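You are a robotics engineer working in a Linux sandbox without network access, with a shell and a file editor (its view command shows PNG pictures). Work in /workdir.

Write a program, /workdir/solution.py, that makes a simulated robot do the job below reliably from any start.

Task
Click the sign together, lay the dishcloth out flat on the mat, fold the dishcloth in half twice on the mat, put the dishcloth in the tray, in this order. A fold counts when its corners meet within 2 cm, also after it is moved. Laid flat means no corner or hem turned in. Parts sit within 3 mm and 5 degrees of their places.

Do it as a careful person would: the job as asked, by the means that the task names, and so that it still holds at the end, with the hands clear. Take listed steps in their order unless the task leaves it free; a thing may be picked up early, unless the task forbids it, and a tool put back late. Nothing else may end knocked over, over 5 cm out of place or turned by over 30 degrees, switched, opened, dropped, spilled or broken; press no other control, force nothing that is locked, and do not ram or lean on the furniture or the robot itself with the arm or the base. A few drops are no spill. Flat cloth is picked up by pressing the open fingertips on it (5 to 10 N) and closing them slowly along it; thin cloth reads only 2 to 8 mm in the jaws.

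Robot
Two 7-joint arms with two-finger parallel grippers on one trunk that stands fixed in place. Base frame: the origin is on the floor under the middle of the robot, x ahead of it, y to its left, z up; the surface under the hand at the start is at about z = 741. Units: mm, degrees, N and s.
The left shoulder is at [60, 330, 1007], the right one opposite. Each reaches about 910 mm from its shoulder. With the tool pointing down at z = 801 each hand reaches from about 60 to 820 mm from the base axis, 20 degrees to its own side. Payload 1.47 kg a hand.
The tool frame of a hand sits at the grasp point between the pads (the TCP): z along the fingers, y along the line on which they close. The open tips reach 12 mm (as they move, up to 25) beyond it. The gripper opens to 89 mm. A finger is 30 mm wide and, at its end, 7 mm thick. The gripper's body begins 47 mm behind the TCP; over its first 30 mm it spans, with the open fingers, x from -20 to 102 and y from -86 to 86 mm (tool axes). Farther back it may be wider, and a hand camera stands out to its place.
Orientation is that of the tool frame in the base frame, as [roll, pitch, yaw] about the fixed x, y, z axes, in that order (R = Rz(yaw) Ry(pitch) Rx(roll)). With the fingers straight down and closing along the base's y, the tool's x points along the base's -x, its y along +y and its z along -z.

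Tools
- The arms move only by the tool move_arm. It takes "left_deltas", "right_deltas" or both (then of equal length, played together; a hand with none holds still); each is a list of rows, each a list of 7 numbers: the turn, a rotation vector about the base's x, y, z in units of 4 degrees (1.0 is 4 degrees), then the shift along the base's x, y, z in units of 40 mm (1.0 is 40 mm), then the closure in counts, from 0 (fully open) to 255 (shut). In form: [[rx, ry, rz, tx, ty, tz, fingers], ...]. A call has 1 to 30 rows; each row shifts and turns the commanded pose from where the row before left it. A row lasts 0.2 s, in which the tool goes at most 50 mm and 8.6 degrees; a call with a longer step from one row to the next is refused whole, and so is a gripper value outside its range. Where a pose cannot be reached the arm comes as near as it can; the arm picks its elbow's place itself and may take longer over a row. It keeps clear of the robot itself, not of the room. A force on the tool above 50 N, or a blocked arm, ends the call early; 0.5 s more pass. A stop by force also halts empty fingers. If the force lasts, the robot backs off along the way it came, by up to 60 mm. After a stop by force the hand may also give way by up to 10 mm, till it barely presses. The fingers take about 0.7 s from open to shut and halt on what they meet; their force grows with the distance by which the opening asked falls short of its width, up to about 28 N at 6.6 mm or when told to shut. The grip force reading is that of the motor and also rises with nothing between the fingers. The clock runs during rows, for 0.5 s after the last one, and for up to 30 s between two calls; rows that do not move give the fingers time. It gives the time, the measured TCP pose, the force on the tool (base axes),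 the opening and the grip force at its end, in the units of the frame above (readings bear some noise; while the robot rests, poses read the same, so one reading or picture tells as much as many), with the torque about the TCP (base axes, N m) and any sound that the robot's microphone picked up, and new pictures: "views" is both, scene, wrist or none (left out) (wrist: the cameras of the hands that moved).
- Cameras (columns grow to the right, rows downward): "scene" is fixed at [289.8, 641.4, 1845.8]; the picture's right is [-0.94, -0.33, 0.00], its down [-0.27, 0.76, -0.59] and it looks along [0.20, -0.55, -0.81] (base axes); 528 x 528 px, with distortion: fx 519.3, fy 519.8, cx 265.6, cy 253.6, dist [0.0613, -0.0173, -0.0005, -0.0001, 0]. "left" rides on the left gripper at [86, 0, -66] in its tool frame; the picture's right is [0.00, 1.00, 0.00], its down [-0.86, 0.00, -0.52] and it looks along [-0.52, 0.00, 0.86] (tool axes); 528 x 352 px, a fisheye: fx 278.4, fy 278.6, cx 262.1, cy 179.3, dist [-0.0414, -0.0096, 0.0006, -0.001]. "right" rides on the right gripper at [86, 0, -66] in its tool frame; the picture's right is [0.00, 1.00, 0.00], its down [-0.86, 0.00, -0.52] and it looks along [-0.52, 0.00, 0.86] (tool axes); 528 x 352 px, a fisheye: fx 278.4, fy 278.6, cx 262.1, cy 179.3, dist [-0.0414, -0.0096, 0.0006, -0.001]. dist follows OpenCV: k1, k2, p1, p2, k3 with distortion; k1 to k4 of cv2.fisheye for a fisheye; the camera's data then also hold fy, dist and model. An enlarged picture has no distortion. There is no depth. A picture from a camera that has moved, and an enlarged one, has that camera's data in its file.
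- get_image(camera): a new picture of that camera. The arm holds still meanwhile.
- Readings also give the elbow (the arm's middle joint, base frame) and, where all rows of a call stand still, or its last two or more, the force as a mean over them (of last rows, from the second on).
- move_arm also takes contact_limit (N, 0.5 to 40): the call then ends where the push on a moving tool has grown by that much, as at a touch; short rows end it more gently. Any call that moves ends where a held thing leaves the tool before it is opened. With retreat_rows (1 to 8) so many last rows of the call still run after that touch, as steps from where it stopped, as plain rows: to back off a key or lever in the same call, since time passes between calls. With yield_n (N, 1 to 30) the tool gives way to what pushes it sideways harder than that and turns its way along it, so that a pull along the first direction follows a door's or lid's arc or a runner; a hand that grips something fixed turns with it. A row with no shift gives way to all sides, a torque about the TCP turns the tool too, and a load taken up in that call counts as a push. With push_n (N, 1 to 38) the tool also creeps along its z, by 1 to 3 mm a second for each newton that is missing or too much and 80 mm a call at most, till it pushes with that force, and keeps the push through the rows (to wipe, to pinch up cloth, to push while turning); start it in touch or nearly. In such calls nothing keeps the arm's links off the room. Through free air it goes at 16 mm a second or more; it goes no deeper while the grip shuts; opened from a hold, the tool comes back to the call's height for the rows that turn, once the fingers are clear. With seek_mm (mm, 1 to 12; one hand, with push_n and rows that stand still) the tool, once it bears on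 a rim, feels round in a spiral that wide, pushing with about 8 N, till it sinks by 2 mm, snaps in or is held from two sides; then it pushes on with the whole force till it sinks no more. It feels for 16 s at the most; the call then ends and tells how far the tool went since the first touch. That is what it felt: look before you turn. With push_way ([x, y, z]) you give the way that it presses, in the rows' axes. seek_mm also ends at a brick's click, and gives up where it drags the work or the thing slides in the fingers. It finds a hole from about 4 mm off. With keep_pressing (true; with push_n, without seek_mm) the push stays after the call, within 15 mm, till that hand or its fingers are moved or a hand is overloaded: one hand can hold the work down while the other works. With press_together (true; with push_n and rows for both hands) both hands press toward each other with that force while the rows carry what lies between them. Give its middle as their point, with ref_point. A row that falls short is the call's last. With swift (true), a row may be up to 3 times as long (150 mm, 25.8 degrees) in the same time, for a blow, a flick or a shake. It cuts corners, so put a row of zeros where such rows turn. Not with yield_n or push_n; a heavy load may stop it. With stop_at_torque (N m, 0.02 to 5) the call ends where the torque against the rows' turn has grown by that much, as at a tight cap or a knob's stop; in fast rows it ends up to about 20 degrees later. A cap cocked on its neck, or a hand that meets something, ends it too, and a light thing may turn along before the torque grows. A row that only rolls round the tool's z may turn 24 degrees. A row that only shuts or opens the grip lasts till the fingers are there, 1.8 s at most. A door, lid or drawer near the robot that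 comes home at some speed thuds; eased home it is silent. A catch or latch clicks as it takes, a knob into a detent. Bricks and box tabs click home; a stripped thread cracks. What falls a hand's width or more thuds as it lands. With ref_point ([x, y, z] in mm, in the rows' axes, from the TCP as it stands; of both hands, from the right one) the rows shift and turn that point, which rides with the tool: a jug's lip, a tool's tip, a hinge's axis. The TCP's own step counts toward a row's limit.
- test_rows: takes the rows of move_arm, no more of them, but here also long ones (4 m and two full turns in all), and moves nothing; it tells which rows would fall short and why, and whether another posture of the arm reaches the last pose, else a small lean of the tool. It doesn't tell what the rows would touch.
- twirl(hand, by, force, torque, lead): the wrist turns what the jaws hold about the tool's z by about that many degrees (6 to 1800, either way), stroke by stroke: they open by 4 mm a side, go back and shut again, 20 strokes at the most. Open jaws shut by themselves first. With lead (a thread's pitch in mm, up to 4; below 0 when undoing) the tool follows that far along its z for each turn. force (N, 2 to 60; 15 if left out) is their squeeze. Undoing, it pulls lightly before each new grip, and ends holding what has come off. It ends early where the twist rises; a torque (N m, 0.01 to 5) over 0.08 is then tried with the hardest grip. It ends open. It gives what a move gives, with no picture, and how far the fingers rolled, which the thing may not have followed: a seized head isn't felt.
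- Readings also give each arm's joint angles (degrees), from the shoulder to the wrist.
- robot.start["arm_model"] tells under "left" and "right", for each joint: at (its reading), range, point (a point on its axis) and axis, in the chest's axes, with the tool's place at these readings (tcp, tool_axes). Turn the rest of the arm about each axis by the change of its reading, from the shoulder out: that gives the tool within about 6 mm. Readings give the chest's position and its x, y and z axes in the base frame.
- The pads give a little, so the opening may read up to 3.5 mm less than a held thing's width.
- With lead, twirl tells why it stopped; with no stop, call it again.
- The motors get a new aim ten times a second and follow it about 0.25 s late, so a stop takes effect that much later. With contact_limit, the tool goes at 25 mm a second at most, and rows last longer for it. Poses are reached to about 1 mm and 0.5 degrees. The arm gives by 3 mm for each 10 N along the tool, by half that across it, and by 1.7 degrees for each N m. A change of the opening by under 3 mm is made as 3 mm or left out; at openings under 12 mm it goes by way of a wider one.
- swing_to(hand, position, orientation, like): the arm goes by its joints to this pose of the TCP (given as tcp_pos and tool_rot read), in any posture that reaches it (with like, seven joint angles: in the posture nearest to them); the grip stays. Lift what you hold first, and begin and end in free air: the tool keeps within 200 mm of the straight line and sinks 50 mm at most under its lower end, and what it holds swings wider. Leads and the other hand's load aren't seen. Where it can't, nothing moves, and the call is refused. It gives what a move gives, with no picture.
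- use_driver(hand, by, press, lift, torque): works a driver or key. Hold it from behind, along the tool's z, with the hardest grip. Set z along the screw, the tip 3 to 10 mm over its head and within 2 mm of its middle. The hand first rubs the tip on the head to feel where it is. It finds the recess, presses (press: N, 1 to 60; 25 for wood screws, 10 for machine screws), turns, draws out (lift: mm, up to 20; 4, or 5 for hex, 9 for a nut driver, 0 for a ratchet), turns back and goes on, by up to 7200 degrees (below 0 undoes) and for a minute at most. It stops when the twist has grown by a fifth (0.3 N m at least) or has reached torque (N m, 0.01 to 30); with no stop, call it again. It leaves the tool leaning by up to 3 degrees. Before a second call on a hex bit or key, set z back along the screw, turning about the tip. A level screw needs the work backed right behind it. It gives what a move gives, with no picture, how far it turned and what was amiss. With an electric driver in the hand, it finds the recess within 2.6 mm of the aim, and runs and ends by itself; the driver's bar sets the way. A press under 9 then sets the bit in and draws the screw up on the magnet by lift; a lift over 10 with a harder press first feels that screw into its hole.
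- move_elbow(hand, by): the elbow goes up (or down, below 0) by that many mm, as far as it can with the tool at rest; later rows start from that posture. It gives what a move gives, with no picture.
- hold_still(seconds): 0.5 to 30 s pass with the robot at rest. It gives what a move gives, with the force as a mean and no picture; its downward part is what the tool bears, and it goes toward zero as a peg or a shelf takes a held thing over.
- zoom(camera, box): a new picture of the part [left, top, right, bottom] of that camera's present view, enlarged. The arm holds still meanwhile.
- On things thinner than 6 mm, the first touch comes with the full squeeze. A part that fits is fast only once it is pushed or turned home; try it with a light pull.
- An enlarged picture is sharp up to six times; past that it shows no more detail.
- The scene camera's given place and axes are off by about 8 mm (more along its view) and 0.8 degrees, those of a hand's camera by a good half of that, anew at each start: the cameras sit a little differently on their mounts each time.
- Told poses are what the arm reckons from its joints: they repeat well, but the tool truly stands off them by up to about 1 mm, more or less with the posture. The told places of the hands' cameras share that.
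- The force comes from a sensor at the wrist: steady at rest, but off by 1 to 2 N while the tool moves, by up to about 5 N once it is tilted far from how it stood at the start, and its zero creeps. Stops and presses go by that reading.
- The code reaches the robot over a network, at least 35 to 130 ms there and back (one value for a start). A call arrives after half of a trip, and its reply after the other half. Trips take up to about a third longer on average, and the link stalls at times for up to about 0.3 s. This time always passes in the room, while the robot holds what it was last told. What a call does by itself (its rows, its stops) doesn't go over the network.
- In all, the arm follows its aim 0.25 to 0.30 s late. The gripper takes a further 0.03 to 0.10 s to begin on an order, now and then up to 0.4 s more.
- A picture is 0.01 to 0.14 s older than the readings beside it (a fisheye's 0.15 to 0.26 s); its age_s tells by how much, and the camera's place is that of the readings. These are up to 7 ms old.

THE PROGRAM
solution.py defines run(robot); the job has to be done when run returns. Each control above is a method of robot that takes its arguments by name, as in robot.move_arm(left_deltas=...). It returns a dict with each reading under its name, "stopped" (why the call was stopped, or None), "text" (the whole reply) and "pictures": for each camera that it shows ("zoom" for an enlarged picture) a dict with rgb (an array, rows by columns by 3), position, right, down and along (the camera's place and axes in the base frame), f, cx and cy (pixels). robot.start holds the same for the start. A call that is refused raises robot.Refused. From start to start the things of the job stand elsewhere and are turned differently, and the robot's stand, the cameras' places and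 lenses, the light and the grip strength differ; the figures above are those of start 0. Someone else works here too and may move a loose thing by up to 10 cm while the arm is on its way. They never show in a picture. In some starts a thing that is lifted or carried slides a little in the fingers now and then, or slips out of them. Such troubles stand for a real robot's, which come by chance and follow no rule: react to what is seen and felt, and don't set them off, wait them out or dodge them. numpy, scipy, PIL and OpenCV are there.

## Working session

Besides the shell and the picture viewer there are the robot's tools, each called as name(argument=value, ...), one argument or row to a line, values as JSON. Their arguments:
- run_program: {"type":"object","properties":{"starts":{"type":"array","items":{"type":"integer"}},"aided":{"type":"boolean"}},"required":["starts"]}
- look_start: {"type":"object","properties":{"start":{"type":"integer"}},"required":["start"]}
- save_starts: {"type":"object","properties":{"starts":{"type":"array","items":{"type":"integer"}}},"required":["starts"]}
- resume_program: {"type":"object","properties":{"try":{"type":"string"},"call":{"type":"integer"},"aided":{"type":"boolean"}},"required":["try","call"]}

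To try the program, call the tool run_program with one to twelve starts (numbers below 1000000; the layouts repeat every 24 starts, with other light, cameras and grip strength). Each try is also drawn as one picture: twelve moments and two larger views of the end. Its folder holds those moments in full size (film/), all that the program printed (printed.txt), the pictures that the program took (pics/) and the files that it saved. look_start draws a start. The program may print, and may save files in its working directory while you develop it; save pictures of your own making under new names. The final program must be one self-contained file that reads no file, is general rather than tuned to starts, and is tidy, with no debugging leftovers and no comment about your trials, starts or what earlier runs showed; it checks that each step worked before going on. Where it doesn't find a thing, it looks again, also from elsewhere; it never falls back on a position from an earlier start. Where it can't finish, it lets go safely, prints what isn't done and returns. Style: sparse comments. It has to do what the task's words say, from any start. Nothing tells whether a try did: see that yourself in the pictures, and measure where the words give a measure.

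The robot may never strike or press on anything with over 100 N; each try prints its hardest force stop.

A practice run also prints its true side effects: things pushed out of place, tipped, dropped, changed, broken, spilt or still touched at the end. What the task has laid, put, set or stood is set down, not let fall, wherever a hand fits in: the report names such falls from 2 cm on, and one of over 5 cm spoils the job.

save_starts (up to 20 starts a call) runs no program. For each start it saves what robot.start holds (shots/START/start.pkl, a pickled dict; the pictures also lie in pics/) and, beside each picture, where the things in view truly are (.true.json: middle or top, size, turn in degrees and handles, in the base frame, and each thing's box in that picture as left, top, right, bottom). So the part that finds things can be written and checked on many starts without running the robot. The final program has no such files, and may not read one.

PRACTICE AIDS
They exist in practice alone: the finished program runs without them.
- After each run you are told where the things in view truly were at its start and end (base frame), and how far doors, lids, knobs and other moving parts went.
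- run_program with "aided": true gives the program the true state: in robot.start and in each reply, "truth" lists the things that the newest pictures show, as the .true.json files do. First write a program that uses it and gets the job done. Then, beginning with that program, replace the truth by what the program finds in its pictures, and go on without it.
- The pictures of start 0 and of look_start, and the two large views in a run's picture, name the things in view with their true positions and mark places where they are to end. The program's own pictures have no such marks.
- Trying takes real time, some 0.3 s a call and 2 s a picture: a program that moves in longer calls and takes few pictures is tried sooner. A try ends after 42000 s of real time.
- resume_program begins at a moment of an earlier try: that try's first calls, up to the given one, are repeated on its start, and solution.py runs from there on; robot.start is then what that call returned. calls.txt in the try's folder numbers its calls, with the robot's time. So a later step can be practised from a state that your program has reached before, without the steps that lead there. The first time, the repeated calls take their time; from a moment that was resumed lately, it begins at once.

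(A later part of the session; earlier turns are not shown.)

View /workdir/tmp/a.png

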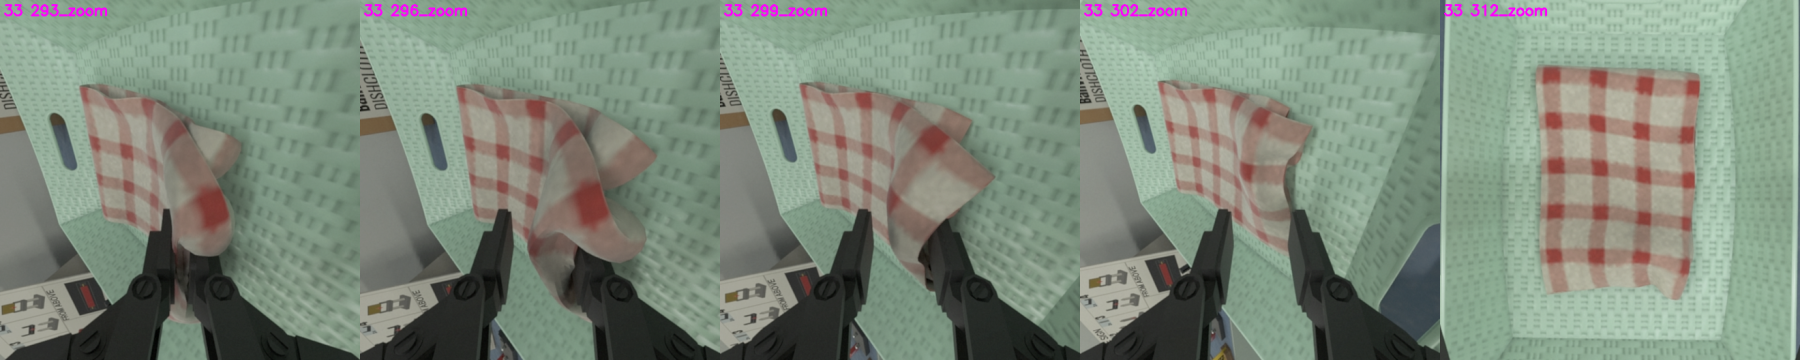

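```bash
cd /workdir; cat src/g_sign.py; cat dev/e42.py
```

```text
# ---------------------------------------------------------------- handling the parts

SEATS = ((Post, Foot, (32, 0, 14)), (Post, Foot, (-32, 0, 14)), (Frame, Foot, (0, 0, 74)),
         (Card, Frame, (0, 0, 17)), (Clip, Card, (0, 0, 50)))


def locate(rig, kind):
    """A loose part of this kind; the table is searched again, and from under the cloth, if none is known."""
    for shift in (0, 60, -60, None):
        for part in sorted(rig.all(kind), key=lambda part: part.fumbled):
            if not part.host:
                if part.confirmed or inspect(rig, part):
                    return part
                rig.parts.remove(part)
        if shift is None:
            raise Hopeless(f"the {kind.__name__.lower()} was not found")
        if shift == 60 or not (shift or rig.dropped):
            uncover(rig)
        rig.doubted = []
        take_stock(rig, list(look_over(rig, shift)), [kind])


def pick(hand, part, grip):
    p, R = compose(part.pose, grip.take)
    part.confirmed, part.fumbled = False, part.fumbled + 1
    hand.other.park()
    hand.grip(opening_for(grip.width))
    hand.go(p + Z * HOVER, R)
    if settle_on(hand.rig, part, [hand.eye.zoom(part.centre, 130)], 4) < (0.62 if part.fumbled == 1 else 0.42):
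        raise Failed(f"the {part.name} has been moved")
    p, R = compose(part.pose, grip.take)
    hand.move(p + Z * 35, R, rest=1)
    hand.play(hand.line(p, step=5), contact_limit=5)
    if hand.p[2] < p[2] + 3:
        hand.grip(0)
    if not -4.5 < hand.width - grip.width < 2.5 or hand.width < 0.3:
        hand.grip(opening_for(grip.width))
        hand.move(hand.aim_p + Z * HOVER)
        raise Failed(f"the {part.name} was not gripped")
    R = hand.R @ grip.hold[1].T
    part.place(hand.p - R @ grip.hold[0], R, holder=hand)
    hand.held, hand.squeezed = part, float(hand.width)
    hand.move(hand.aim_p + Z * 18, step=4)
    hand.move(hand.aim_p + Z * (HOVER - 18), step=12)


def still_held(hand):
    if hand.width < hand.squeezed - min(2, hand.squeezed / 2):
        part, hand.held, hand.rig.dropped = hand.held, None, True
        hand.rig.parts.remove(part)
        raise Failed(f"the {part.name} slipped out of the fingers")


def tool_for(hand, pose):
    """The pose of the tool that brings the held part to this pose."""
    p, R = hand.held.local
    return pose[0] - pose[1] @ R.T @ p, pose[1] @ R.T


def let_go(hand, pose, host=None):
    hand.grip(opening_for(hand.squeezed))
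    part, hand.held = hand.held, None
    part.place(*pose, host=host)
    top = max(piece[:, 2].max() for piece in part.pieces())
    hand.move(at(hand.aim_p, max(hand.aim_p[2] + HOVER, top + 40)), step=12)


def set_down(hand, pose):
    p, R = tool_for(hand, pose)
    hand.go(p + Z * HOVER, R)
    still_held(hand)
    hand.move(p + Z * 14)
    hand.play(hand.line(p - Z * 3, step=3), contact_limit=2.5)
    let_go(hand, pose)


def watch(hand, point):
    """Brings the other camera to look at the point along this hand's closing line; returns the cameras that see it."""
    watcher = hand.other
    watcher.grip(89)
    spots = watcher.eye.vantages(point, watcher.outward(point) + np.arange(-60, 61, 20), (50, 65, 78), (270, 340), 8)
    arm = hand.body(hand.q[None], hand.width)[0]
    arm = arm[arm[:, 3] > 10]

    def drawback(spot):
        camera = spot[0] + spot[1] @ watcher.eye.place
        line = np.linspace(camera, point, 12)[:-1, None]
        gap = (norm(line - arm[:, :3]) - arm[:, 3]).min()
        return (spot[3] + 12 * (1 - abs(unit(point - camera) @ hand.R[:, 1])) + max(0, 30 - gap) / 4
                + max(0, 45 - watcher.room(spot[2][None], 89)[0]) / 4)

    for spot in sorted(spots, key=drawback)[:3]:
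        try:
            watcher.go(*spot[:3])
            return [hand.eye, watcher.eye]
        except Failed:
            continue
    return [hand.eye]


def sight_in(hand, eyes, foot, host):
    """Measures the held part and the sign with both cameras."""
    rig, part = hand.rig, hand.held
    views = [eye.zoom(part.centre, 140) for eye in eyes]
    if measure(rig, part, views, (4, 0.5, 4), (0.3, 4, 0.3), axes=hand.R) < 0.6:
        if measure(rig, part, views, (10, 0.5, 10), (0.5, 15, 0.5), (20, 16, 12, 8, 5, 3, 2, 1, 0.6), hand.R) < 0.42:
            raise Failed(f"the {part.name} is not seen in the fingers")
    views = [eye.zoom((foot.centre + host.centre) / 2, 170 + host.p[2] - TABLE) for eye in eyes]
    if settle_on(rig, foot, views, 6) < 0.35:
        raise Failed("the foot has been moved")
    if host is not foot:
        views = [eye.zoom(host.centre, 140) for eye in eyes]
        measure(rig, host, views, (0.7, 0.7, 0.7), (0.7, 0.3, 0.5), (3, 2, 1, 0.6), host.R)


def click_in(hand, foot, host, seat):
    """Fits the held part into its seat, which is given in the host's frame."""
    part = hand.held
    p, R = tool_for(hand, compose(host.pose, seat))
    hand.other.park()
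    hand.go(p + Z * HOVER, R)
    still_held(hand)
    eyes = watch(hand, (part.centre + compose(host.pose, seat)[0]) / 2)
    sight_in(hand, eyes, foot, host)
    pose = compose(host.pose, seat)
    p, R = tool_for(hand, pose)
    for along, across in ((0, 0), (0, 1), (0, -1), (1.3, 0), (-1.3, 0), (0, 2), (0, -2)):
        hand.home_in(p + host.R @ (along, across, 0) + Z * (part.travel + 5), R)
        zero = hand.force
        hand.play(hand.line(hand.aim_p - Z * (part.travel + 6), step=2), contact_limit=3)
        dbg(part.name, along, across, 'left', hand.p - p, hand.force)
        if hand.p[2] > p[2] + part.resists:
            bear_down(hand, zero, 6, p[2])
            dbg('  pushed', hand.p - p, hand.force)
        if hand.p[2] < p[2] + part.resists:
            break
    else:
        raise Failed(f"the {part.name} does not go in")
    home = bear_down(hand, zero, part.takes, p[2] - 5)
    let_go(hand, pose, host)
    if not home:
        press_home(hand.rig, part)


def bear_down(hand, zero, limit, lowest):
    """Pushes straight down till a click is heard or the limit is reached, then eases off; tells whether it got so far.

    Under load the arm gives outward and pitches, which would jam the part; each step takes that back.
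    """
    p, R, aim_R, home = hand.p, hand.R, hand.aim_R, False
    way = -Z - 0.27 * heading(hand.outward(p))
    for _ in range(20):
        sideways = at(0.3 * (hand.force - zero) + (p - hand.p) * (0.3 if hand.held else 1), 0)
        step = (hand.aim_p + min(3.5, limit / 3) * way + sideways, R @ hand.R.T @ hand.aim_R, None)
        stopped = hand.play([step, (None, None, None)])
        dbg2('     ', (hand.p - p).round(1), (hand.force - zero).round(1), stopped or '', 'snap' if 'snap' in hand.rig.reading['text'] else '')
        home = "snap" in hand.rig.reading["text"] or (hand.force - zero)[2] > limit
        if home or stopped or hand.p[2] < lowest:
            break
    hand.play(hand.line(hand.p, aim_R, rows=4))
    return home


def press_home(rig, part):
    """Presses on the part from above with the shut fingertips, or with their lower edge where the tool has to lean."""
    top, lift, ways = part.p + part.R[:, 2] * part.crown, Z * (part.height - part.crown + 30), []
    tilts = np.repeat((0, 15, 30), 4)
    tools = np.array([tool(bearing(part.R[:, 0]) + spin, tilt) for spin, tilt in zip(itertools.cycle((0, 90, 180, 270)), tilts)])
    places = top - tools[:, :, 2] * tip(0) + tools[:, :, 0] * 14 * (tilts > 0)[:, None]
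    for hand in rig.hands:
        q, strain = hand.chain.postures(places, tools)
        strain = np.maximum(strain, hand.chain.solve(places + lift, tools, q, relax=0)[1])
        cost = strain + tilts / 5 + 100 * (hand.room(q, 0, [other for other in rig.parts if other.host], alone=True) < 5)
        cost += 50 * (part.crown < part.height) * (np.abs(tools[:, :, 0] @ part.R[:, 0]) > 0.5) * (tilts > 0)
        ways.append((cost.min(), hand, places[cost.argmin()], tools[cost.argmin()]))
    _, hand, p, R = min(ways, key=lambda way: way[0])
    hand.other.park()
    hand.grip(0)
    hand.go(p + lift, R)
    hand.home_in(p + Z * 14, R)
    zero = hand.force
    hand.play(hand.line(hand.aim_p - Z * 17, step=3), contact_limit=3)
    dbg('press left', hand.p - p, hand.side, round(np.degrees(np.arccos(-R[2, 2]))))
    home = bear_down(hand, zero, 38, p[2] - 6)
    hand.move(p + lift)
    return home


def proudness(rig, part):
    """How far a fitted part stands above its seat; None if it is not seen there."""
    foot, seat = rig.all(Foot)[0], part.local
    hands = sorted(rig.hands, key=lambda hand: norm(part.p - hand.chain.shoulder))
    for hand in hands:
        spots = hand.eye.vantages(part.centre, hand.outward(part.p) + np.arange(-40, 41, 20), (50, 65), (260,), alone=True)
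        for spot in sorted(spots, key=lambda spot: spot[3] + 6 * abs(spot[1][:, 0] @ foot.R[:, 0]) - 4 * spot[1][2, 2])[:1]:
            hand.other.park()
            hand.grip(89)
            hand.go(*spot[:3])
            views = [hand.eye.zoom((part.centre + foot.centre) / 2, 150 + part.p[2] - TABLE)]
            rig.parts.remove(part)
            settle_on(rig, foot, views, 4)
            rig.parts.append(part)
            support = measure(rig, part, views, (0.7, 0.5, 5), (0.5, 1.5, 0.5), axes=part.R)
            proud, part.local = part.local[0][2] - seat[0][2], seat
            dbg('check', part.name, round(support, 2), round(proud, 1))
            if support > 0.5:
                return proud
    return None


def back_off(rig):
    """Takes both hands up and away from whatever they are close to."""
    for hand in rig.hands:
        hand.aim_p, hand.aim_R = hand.p, hand.R
        if hand.held is None and hand.opening < 20:
            hand.grip(45)
        if hand.room(hand.q[None], hand.width, alone=True)[0] < 25:
            hand.play(hand.line(hand.p + Z * 60, step=12))


def free_spot(rig):
    spots = np.array([rig.mat[0] + (dx, dy, 0) for dx in (0, -70, 60) for dy in (-40, -130, 40)])
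    return spots[np.minimum(rig.clearance(np.c_[spots, np.zeros(len(spots))][:, None], floor=False), 130).argmax()]


def make_sure(rig, part):
    """Looks at a fitted part and presses it home if it stands proud."""
    for _ in range(3):
        proud = proudness(rig, part)
        if proud is None:
            rig.parts.remove(part)
            rig.dropped = True
            raise Failed(f"the {part.name} is not in its place")
        if proud < 2:
            return
        press_home(rig, part)
    raise Hopeless(f"the {part.name} does not go home")


def mount(rig, kind, host, place):
    """Gets one part into its place on the host, picking up from wherever a failed attempt has left off."""
    foot, seat, troubles = rig.all(Foot)[0], (np.array(place, float), np.eye(3)), 0
    for _ in range(10):
        hand = next((hand for hand in rig.hands if hand.held), None)
        fitted = [part for part in rig.all(kind) if part.host and norm(part.local[0] - place) < 10]
        try:
            if fitted:
                return make_sure(rig, fitted[0])
            if hand:
                still_held(hand)
                if not inspect(rig, foot):
                    raise Failed("the foot was not found")
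                if troubles % 2 == 0 and hand.held.rests(foot.p):
                    put_aside(hand)
                    continue
            else:
                part = locate(rig, kind)
                hand, grip, pose, final = plan(rig, part, compose(host.pose, seat), free_spot(rig))
                dbg('PLAN', part.name, hand.side, final)
                pick(hand, part, grip)
                if not final:
                    set_down(hand, pose)
                    continue
                seat = seat[0], host.R.T @ pose[1]
            click_in(hand, foot, host, seat)
        except Failed as why:
            print(f"Trying again: {why}.")
            troubles += 1
            back_off(rig)
    raise Hopeless(f"the {kind.__name__.lower()} could not be fitted")


def put_aside(hand):
    """Sets the held part down on the mat in the way that suits the arm best."""
    part = hand.held
    rests = part.rests(free_spot(hand.rig))
    rests += [(p, R @ turn(Z, spin)) for p, R in rests for spin in part.spins if type(part) is Post]
    hold = (-part.local[1].T @ part.local[0], part.local[1].T)
    hand.held = None
    cost = effort(hand, [Grip(hold, hold, hand.squeezed, True, 0)], rests, part)[0]
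    hand.held = part
    if not np.isfinite(cost.min()):
        raise Failed(f"the {part.name} cannot be set down")
    hand.other.park()
    set_down(hand, rests[cost.argmin()])


def build_sign(rig):
    for kind, host, place in SEATS:
        mount(rig, kind, next(part for part in rig.all(host) if host is Foot or part.host), place)
def uncover(rig): dbg('UNCOVER')
def run(robot):
    global QUIET; QUIET=True
    rig=Rig(robot); survey(rig)
    try: build_sign(rig)
    except (Failed,Hopeless) as why: print('FAILED',why)
    global CAP; CAP+=20
    for h in rig.hands: h.park()
```

```bash
cd /workdir; sed -n '1,135p' src/e_chart.py
```

```text
# ---------------------------------------------------------------- finding things

# Ranges of log R/G, log B/G and log G, each less the table's own.
SHADES = {
    "table": ((-0.09, 0.06), (-0.10, 0.20), (-1.2, 0.5)),
    "mat": ((0.04, 0.135), (-0.32, -0.19), (-0.3, 0.55)),
    "tray": ((-0.12, 0.055), (-0.45, -0.17), (0.2, 2)),
    "paper": ((0.11, 0.25), (-0.30, -0.12), (0.05, 2)),
    "black": ((0.08, 0.26), (-0.25, -0.09), (-1.5, -0.1)),
    "steel": ((0.09, 0.24), (-0.225, -0.08), (0.0, 2)),
    "red": ((0.62, 3), (-0.45, 0.05), (-1.5, 0.3)),
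    "yellow": ((0.1, 0.55), (-3, -0.58), (-1, 2)),
    "brown": ((0.27, 0.62), (-0.95, -0.37), (-0.9, 0.6)),
    "cloth": ((0.145, 3), (-0.37, -0.19), (-1.3, 2)),
}
CELL = 2.0
KIT = ((Foot, 1), (Card, 1), (Clip, 1), (Frame, 1), (Post, 2))
OUTLOOKS = {"left": ((430, 400), (640, 420), (640, 140)), "right": ((640, -60), (640, -350), (440, -130))}


def shades(view):
    """The picture's colours less those of the table, which is the bluest large thing in it."""
    r, g, b = np.log(cv2.GaussianBlur(view.rgb, (0, 0), 0.9) + 4).transpose(2, 0, 1)
    colours = np.stack([r - g, b - g, g], -1)
    lit = colours[g > np.percentile(g, 90) - 1.3]
    blueness = lit[:, 1] - lit[:, 0]
    mode = np.percentile(blueness, 96)
    for _ in range(3):
        mode = np.median(blueness[np.abs(blueness - mode) < 0.08])
    return colours - np.median(lit[np.abs(blueness - mode) < 0.08], 0)


def grown(mask, mm):
    """The mask grown by so many millimetres, or shrunk if below zero."""
    if mm < 0:
        return ~grown(~mask, -mm)
    return cv2.distanceTransform(np.uint8(~mask), cv2.DIST_L2, 5) <= mm / CELL


def largest(mask):
    _, labels, stats, _ = cv2.connectedComponentsWithStats(np.uint8(mask))
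    return labels == 1 + stats[1:, 4].argmax() if len(stats) > 1 else mask


def footprint(pieces, half):
    mask = np.zeros((2 * half + 1, 2 * half + 1), np.uint8)
    for piece in pieces:
        cv2.fillConvexPoly(mask, cv2.convexHull(np.int32((piece[:, 1::-1] / CELL + half) * 16)), 1, shift=4)
    return mask > 0


def share(layer, mask):
    """The mean of a layer under a mask, for each place of the mask."""
    return cv2.filter2D(layer, -1, np.float32(mask) / mask.sum(), borderType=cv2.BORDER_CONSTANT)


class Chart:
    """The table seen from above, put together from wide pictures."""

    def __init__(self, views, low=(130, -720), high=(1030, 800)):
        self.views = views
        self.grid = np.stack(np.meshgrid(*(np.arange(a, a + (b - a) // (4 * CELL) * 4 * CELL - 1, CELL) for a, b in zip(low[:2], high[:2])), indexing="ij"), -1)
        self.colours = [shades(view) for view in views]
        self.free = [~own_hand(view, 5 if view.mount.any() else 16) & (colours[..., 2] > -1.7)
                     for view, colours in zip(views, self.colours)]

    def cover(self, pieces, margin=5):
        """Leaves out whatever these pieces account for."""
        self.free = [free & ~stencil(view, pieces, margin) for view, free in zip(self.views, self.free)]

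    def layer(self, shade, z):
        """For each cell at this height, how far the pictures show this shade there; steep views count most."""
        coarse = cv2.resize(self.grid, None, fx=0.25, fy=0.25)
        points = np.dstack([coarse, np.full(coarse.shape[:2], z)])
        low, high = np.transpose(SHADES[shade])
        shown, seen = 0, 0.02
        for view, colours, free in zip(self.views, self.colours, self.free):
            pixels, weight = (cv2.resize(np.float32(values), self.grid.shape[1::-1])
                              for values in (view.project(points), unit(view.origin - points)[..., 2] ** 6))
            match = ((colours > low) & (colours < high)).all(-1) & free
            both = cv2.remap(np.float32(np.dstack([match, free])), pixels, None, cv2.INTER_LINEAR)
            shown, seen = shown + both[..., 0] * weight, seen + both[..., 1] * weight
        return shown / seen

    def best(self, score, yaws):
        """The best value, place and yaw of a map that is made for each yaw."""
        found = []
        for yaw in yaws:
            values = score(turn(Z, yaw))
            cell = np.unravel_index(values.argmax(), values.shape)
            found.append((values[cell], at(self.grid[cell], TABLE), yaw))
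        return max(found, key=lambda way: way[0])

    def slab(self, evidence, size, yaws):
        piece = block((-size[0] / 2, size[0] / 2), (-size[1] / 2, size[1] / 2), (0,))

        def score(R):
            return share(evidence, footprint([piece @ R.T], int(norm(piece[0]) / CELL) + 2))

        return self.best(score, self.best(score, yaws)[2] + np.arange(-2, 2.1, 0.5))

    def find(self, kind, allowed):
        found = [(self.spot(kind, R, allowed), handicap) for R, handicap in kind.lies]
        return max(found, key=lambda way: way[0][0] - way[1])[0]

    def spot(self, kind, R, allowed):
        """Score and pose of the likeliest part of this kind that lies in orientation R, at any yaw."""
        model = kind(Z * 0, R)
        pieces = placed(model.solid, -model.centre, R)
        floor, top = np.vstack(pieces)[:, 2].min(), np.vstack(pieces)[:, 2].max()
        cuts = [(self.layer(kind.shade, round(TABLE + kind.raised + (top - floor) * level)),
                 [piece * kind.core for piece in pieces if piece[:, 2].min() <= floor + (top - floor) * level <= piece[:, 2].max()])
                for level in kind.levels]
        clutter = 0.5 * self.layer("cloth", 741) + self.layer("brown", 750) if kind is Post else 0

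        def score(spin):
            masks = [footprint(placed(cut, 0, spin), 44) for _, cut in cuts]
            around = grown(masks[0], 20) & ~grown(masks[0], 10)
            inside = np.mean([share(layer, mask) for (layer, _), mask in zip(cuts, masks)], 0)
            return (inside - share(0.7 * cuts[0][0] + clutter, around)) * allowed

        value, p, yaw = self.best(score, range(0, 360 if kind is Frame else 180, 10))
        return value, (p + Z * (kind.raised - floor) - turn(Z, yaw) @ model.centre, turn(Z, yaw) @ R)


def look_over(rig, shift=0):
    """Wide pictures of the whole table, each with the camera that took it."""
    views = {}
    for hand in rig.hands:
        hand.other.park()
        hand.grip(89)
        for place in OUTLOOKS[hand.side]:
            place = at(place, TABLE) + shift * Y - abs(shift) * X
```

```bash
cd /workdir; sed -n '135,290p' src/e_chart.py
```

```text
            place = at(place, TABLE) + shift * Y - abs(shift) * X
            R = tool(0 if place[0] > 560 else hand.outward(place), 31)
            hand.go(hand.eye.pose(place, R, 390), R)
            views[hand.eye.wide()] = hand.eye
    return views


def find_furniture(rig, chart):
    """Places the table's edges, the mat, the leaflet and the carton."""
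    table, paper = chart.layer("table", 741), chart.layer("paper", 741)
    rig.low, rig.high = np.percentile(chart.grid[grown(grown(table > 0.5, -8), 8)], (0.05, 99.95), axis=0)
    sure, p, yaw = chart.slab(chart.layer("mat", 741) - table, (330, 460), range(-16, 17, 4))
    rig.mat = at(p, MAT), yaw

    def foot_line(R):
        bands = ([block((0, 24), (-210, 210), (0,))], [block((-20, 0), (-210, 210), (0,))],
                 [block((0, 24), (212 * s, 240 * s), (0,)) for s in (1, -1)])
        return sum(share(layer, footprint(placed(band, 0, R), 130)) for layer, band in zip((paper, table, table / 2), bands))

    upright, p, yaw = chart.best(foot_line, range(-40, 41, 2))
    if sure < 0.5 or upright < 1.5:
        raise Failed("the mat and the leaflet are not in sight")
    R = turn(Z, yaw)
    rig.fixtures = {"leaflet": [Box(p + R @ (96 + 46 * s, 0, 133), R @ turn(Y, -19 * s), (12, 424, 284)) for s in (1, -1)]}
    brown = largest(grown(grown(chart.layer("brown", 810) > 0.5, -25), 25))
    if brown.any():
        middle, size, yaw = cv2.minAreaRect(np.float32(chart.grid[brown]))
        rig.fixtures["carton"] = [Box(at(middle, TABLE + 58), turn(Z, yaw), (*np.maximum(np.add(size, 30), 200), 116))]


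def find_tray(rig, chart):
    evidence = chart.layer("tray", 803) - chart.layer("table", 803) - chart.layer("mat", 803)
    sure, p, yaw = chart.slab(evidence, (406, 274), range(-90, 90, 4))
    if sure < 0.35:
        raise Failed("the tray is not in sight")
    rig.fixtures["tray"] = [Box(p + Z * 32, turn(Z, yaw), (412, 280, 64))]


def mask_known(rig, chart, sought=None):
    """Covers all that is known in the pictures and returns the cells in which a part could be."""
    lettering = Box(rig.mat[0] - heading(rig.mat[1]) * 141, turn(Z, rig.mat[1]), (16, 120, 1))
    for view, free in zip(chart.views, chart.free):
        ground = view.onto(np.indices(view.size).T, TABLE)[..., :2]
        free &= ((ground > rig.low + 10) & (ground < rig.high - 10)).all(-1)
    for box in itertools.chain([lettering], *(boxes for name, boxes in rig.fixtures.items()
                                              if name != "block" or type(sought) is not Card)):
        chart.cover([box.lattice()], 4)
    for part in rig.parts:
        if not part.stands_on(sought):
            chart.cover(part.pieces(), 2)
    allowed = ((chart.grid > rig.low + 25) & (chart.grid < rig.high - 25)).all(-1)
    return allowed & (rig.fixtures["leaflet"][0].distance(np.dstack([chart.grid, np.full(allowed.shape, TABLE)])) > 4)


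def find_parts(rig, views):
    """Adds the parts that are not accounted for, leaving out places where a closer look has shown nothing."""
    chart = Chart(views, rig.low, rig.high)
    free = mask_known(rig, chart) * np.clip(1.25 - norm(chart.grid - rig.mat[0][:2]) / 1500, 0, 1)
    for kind, count in KIT:
        allowed = free.copy()
        for part in rig.doubted:
            allowed *= (norm(chart.grid - part.centre[:2]) > 30) | (type(part) is not kind)
        for _ in range(count - len(rig.all(kind))):
            sure, pose = chart.find(kind, allowed)
            if sure > 0.33:
                rig.parts.append(kind(*pose))
                chart.cover(rig.parts[-1].pieces(), 6)


def settle_on(rig, part, views, reach):
    """Fits a part that rests on the table; returns the share of its outline that the pictures confirm."""
    lean, rise = 3 if part.name == "card" else 0, 0.3 if views[0].mount.any() else 5
    return measure(rig, part, views, (reach, reach, rise), (lean, 0, reach),
                   [r for r in (12, 8, 5, 3, 2, 1, 0.6) if r <= 1.5 * reach], turn(Z, bearing(part.R[:, 0])))


def recognise(rig, part, eye):
    """Searches for the part around its last place and measures it."""
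    kind, before = type(part), part.pose
    chart = Chart([eye.wide()], part.centre - 170, part.centre + 170)
    nearness = np.clip(1.1 - norm(chart.grid - part.centre[:2]) / 400, 0, 1)
    sure, (p, R) = chart.find(kind, mask_known(rig, chart, part) * nearness)
    if sure < 0.25:
        return False
    sighting = kind(p, R @ turn(Z, 180) if kind is Foot and R[:, 0] @ part.R[:, 0] < 0 else R)
    view, fits = eye.zoom(sighting.centre, 170), []
    for guess in sighting.guesses():
        part.place(*guess)
        fits.append((settle_on(rig, part, [view], 6), part.pose))
    support, pose = max(fits, key=lambda way: way[0])
    part.confirmed = support > (0.8 if kind is Post and sighting.upright else 0.63)
    part.place(*(pose if part.confirmed else before))
    if part.confirmed and kind is Card:
        rig.fixtures["block"] = [Box(at(part.p, TABLE + 10), turn(Z, bearing(part.R[:, 0])), (76, 28, 20))]
    return part.confirmed


def inspect(rig, part):
    """Looks at a part from close by, from several places if need be; tells whether it is there."""
    hands = sorted((hand for hand in rig.hands if not hand.held), key=lambda hand: norm(part.p - hand.chain.shoulder))
    tried = []
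    for hand in hands:
        spots = hand.eye.vantages(part.centre, hand.outward(part.p) + np.arange(-70, 71, 35), (20, 35, 50), (250,), alone=True)

        def drawback(spot):
            ray = unit(part.centre - spot[0] - spot[1] @ hand.eye.place)
            return (spot[3] + 8 * (1 + ray[2]) + 12 * abs(abs(ray @ part.R[:, 1]) - part.facing)
                    + sum(max(0, 40 - norm(turn_between(R, spot[1]))) for R in tried) / 4)

        for _ in range(min(len(spots), 3 - len(tried))):
            spot = min(spots, key=drawback)
            tried.append(spot[1])
            hand.other.park()
            hand.grip(89)
            hand.go(*spot[:3])
            if recognise(rig, part, hand.eye):
                return True
    return False


def take_stock(rig, views, kinds):
    """Finds parts in the wide pictures and keeps those of these kinds only if a closer look bears them out."""
    for _ in range(4):
        find_parts(rig, views)
        wrong = [part for kind in kinds for part in rig.all(kind) if not (part.host or part.confirmed or inspect(rig, part))]
        rig.doubted += wrong
        rig.parts = [part for part in rig.parts if part not in wrong]
        if not wrong:
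            return


def survey(rig):
    """Charts the table and calibrates both cameras on the sign's foot."""
    views = {}
    for shift in (0, 60, -60):
        views.update(look_over(rig, shift))
        try:
            chart = Chart(list(views))
            find_furniture(rig, chart)
            find_tray(rig, chart)
            take_stock(rig, list(views), [Foot])
            for foot, hand in itertools.product(rig.all(Foot), rig.hands):
                if not hand.eye.calibrated:
                    calibrate(hand, foot)
        except Failed as why:
            print(f"Looking again: {why}.")
        if all(hand.eye.calibrated for hand in rig.hands):
            break
        rig.parts, rig.doubted = [], []
    else:
        raise Failed("the things on the table were not found")
    chart = Chart([view.mounted(eye.mount) for view, eye in views.items()])
    find_furniture(rig, chart)
    find_tray(rig, chart)
    rig.parts = rig.all(Foot)
    take_stock(rig, chart.views, [kind for kind, _ in KIT])
```

```bash
cd /workdir; grep -h "Trying again\|Looking again" runs/0[5-6]*/printed.txt | sort | uniq -c | sort -rn | head -20; sed -n 1,60p tmp/lib.py
```

```text
     37 Trying again: the post was not found.
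     11 Trying again: the post has been moved.
      3 Trying again: the post slipped out of the fingers.
      1 Trying again: the right hand did not arrive: stopped in row 3 (right hand): the held thing left the tool; the commanded pose is now the measured one.
      1 Trying again: the right arm was stopped: stopped (right hand): the held thing left the tool; the commanded pose is now the measured one.
      1 Trying again: the right arm cannot reach [716. -32. 881.].
      1 Trying again: the left arm was stopped: stopped (left hand): the held thing left the tool; the commanded pose is now the measured one.
      1 Trying again: the frame is not seen in the fingers.
import glob,pickle
exec(''.join(open(f).read() for f in sorted(glob.glob('/workdir/src/[a-z]_*.py')))+open('/workdir/src/dbg.py').read())
class Fake:
    def __init__(s,n): s.start=pickle.load(open(f'/workdir/shots/{n}/start.pkl','rb'))
def survey(n):
    d=glob.glob(f'/workdir/runs/04[45]_start{n+24}/out.pkl')[0]; o=pickle.load(open(d,'rb'))
    T={}
    for t in o.pop('truth'): T.setdefault(t['name'],[]).append(t)
    return {k:View(*v) for k,v in o.items()},T
def save(name,ims,cols,W=1600):
    ims=[np.clip(i,0,255).astype(np.uint8) for i in ims]; ims=[cv2.cvtColor(i,cv2.COLOR_GRAY2RGB) if i.ndim==2 else i for i in ims]
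    h=max(i.shape[0] for i in ims); w=max(i.shape[1] for i in ims); out=np.zeros((h*((len(ims)+cols-1)//cols),w*cols,3),np.uint8)
    for k,i in enumerate(ims): out[h*(k//cols):,w*(k%cols):][:i.shape[0],:i.shape[1]]=i
    if out.shape[1]>W: out=cv2.resize(out,(W,out.shape[0]*W//out.shape[1]),interpolation=cv2.INTER_AREA)
    cv2.imwrite('/workdir/tmp/'+name,out[...,::-1])
def closeups(n):
    o=pickle.load(open(f'/workdir/runs/046_start{n}/out.pkl','rb')); return {k:View(*v) for k,v in o.items()}
def overlay(v,pieces,hidden=None,g=.6,sp=1.5):
    im=(255*(v.rgb/255)**g).astype(np.uint8).copy()
    pts,nr=outline(v,pieces,hidden or [],sp)
    for u in v.project(pts): cv2.circle(im,tuple((u*8).round().astype(int).tolist()),9,(255,255,0),-1,shift=3)
    return im
def dark(v): return -np.log(cv2.GaussianBlur(v.rgb[...,2],(0,0),.8)+12)
import json
def picview(f,mount,width=89):
    j=json.load(open(f[:-3]+'json')); pic={k:(np.array(v) if not isinstance(v,str) else v) for k,v in j.items()}; pic['rgb']=cv2.imread(f)[...,::-1]
    A=np.array([j[k] for k in ('right','down','along')]); R=A.T@np.array([[0,1,0],[-cos(31.1),0,-sin(31.1)],[-sin(31.1),0,cos(31.1)]])
    return View(pic,pic['position']-R@[86,0,-66],R,width,np.array(mount))
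def unpack(t):
    pic=dict(t[0]); pic['rgb']=cv2.imdecode(pic['rgb'],1); return View(pic,*t[1:])
KINDS={'foot':Foot,'post':Post,'frame':Frame,'card':Card,'clip':Clip}
def dataset(pat='runs/06[01]_start*/data.pkl'):
    for f in sorted(glob.glob(pat)):
        o=pickle.load(open(f,'rb')); rig=Rig(Fake(0)); st=o['state']; rig.mat,rig.low,rig.high=st['mat'],st['low'],st['high']
        rig.fixtures={k:[Box(*b) for b in v] for k,v in st['fixtures'].items()}
        rig.parts=[KINDS[n](*pose) for n,pose in st['parts'] if n!='post']+[true_part(t) for t in o['truth'].get('sign post',[])]
        yield int(f.split('start')[1].split('/')[0]),rig,o
```

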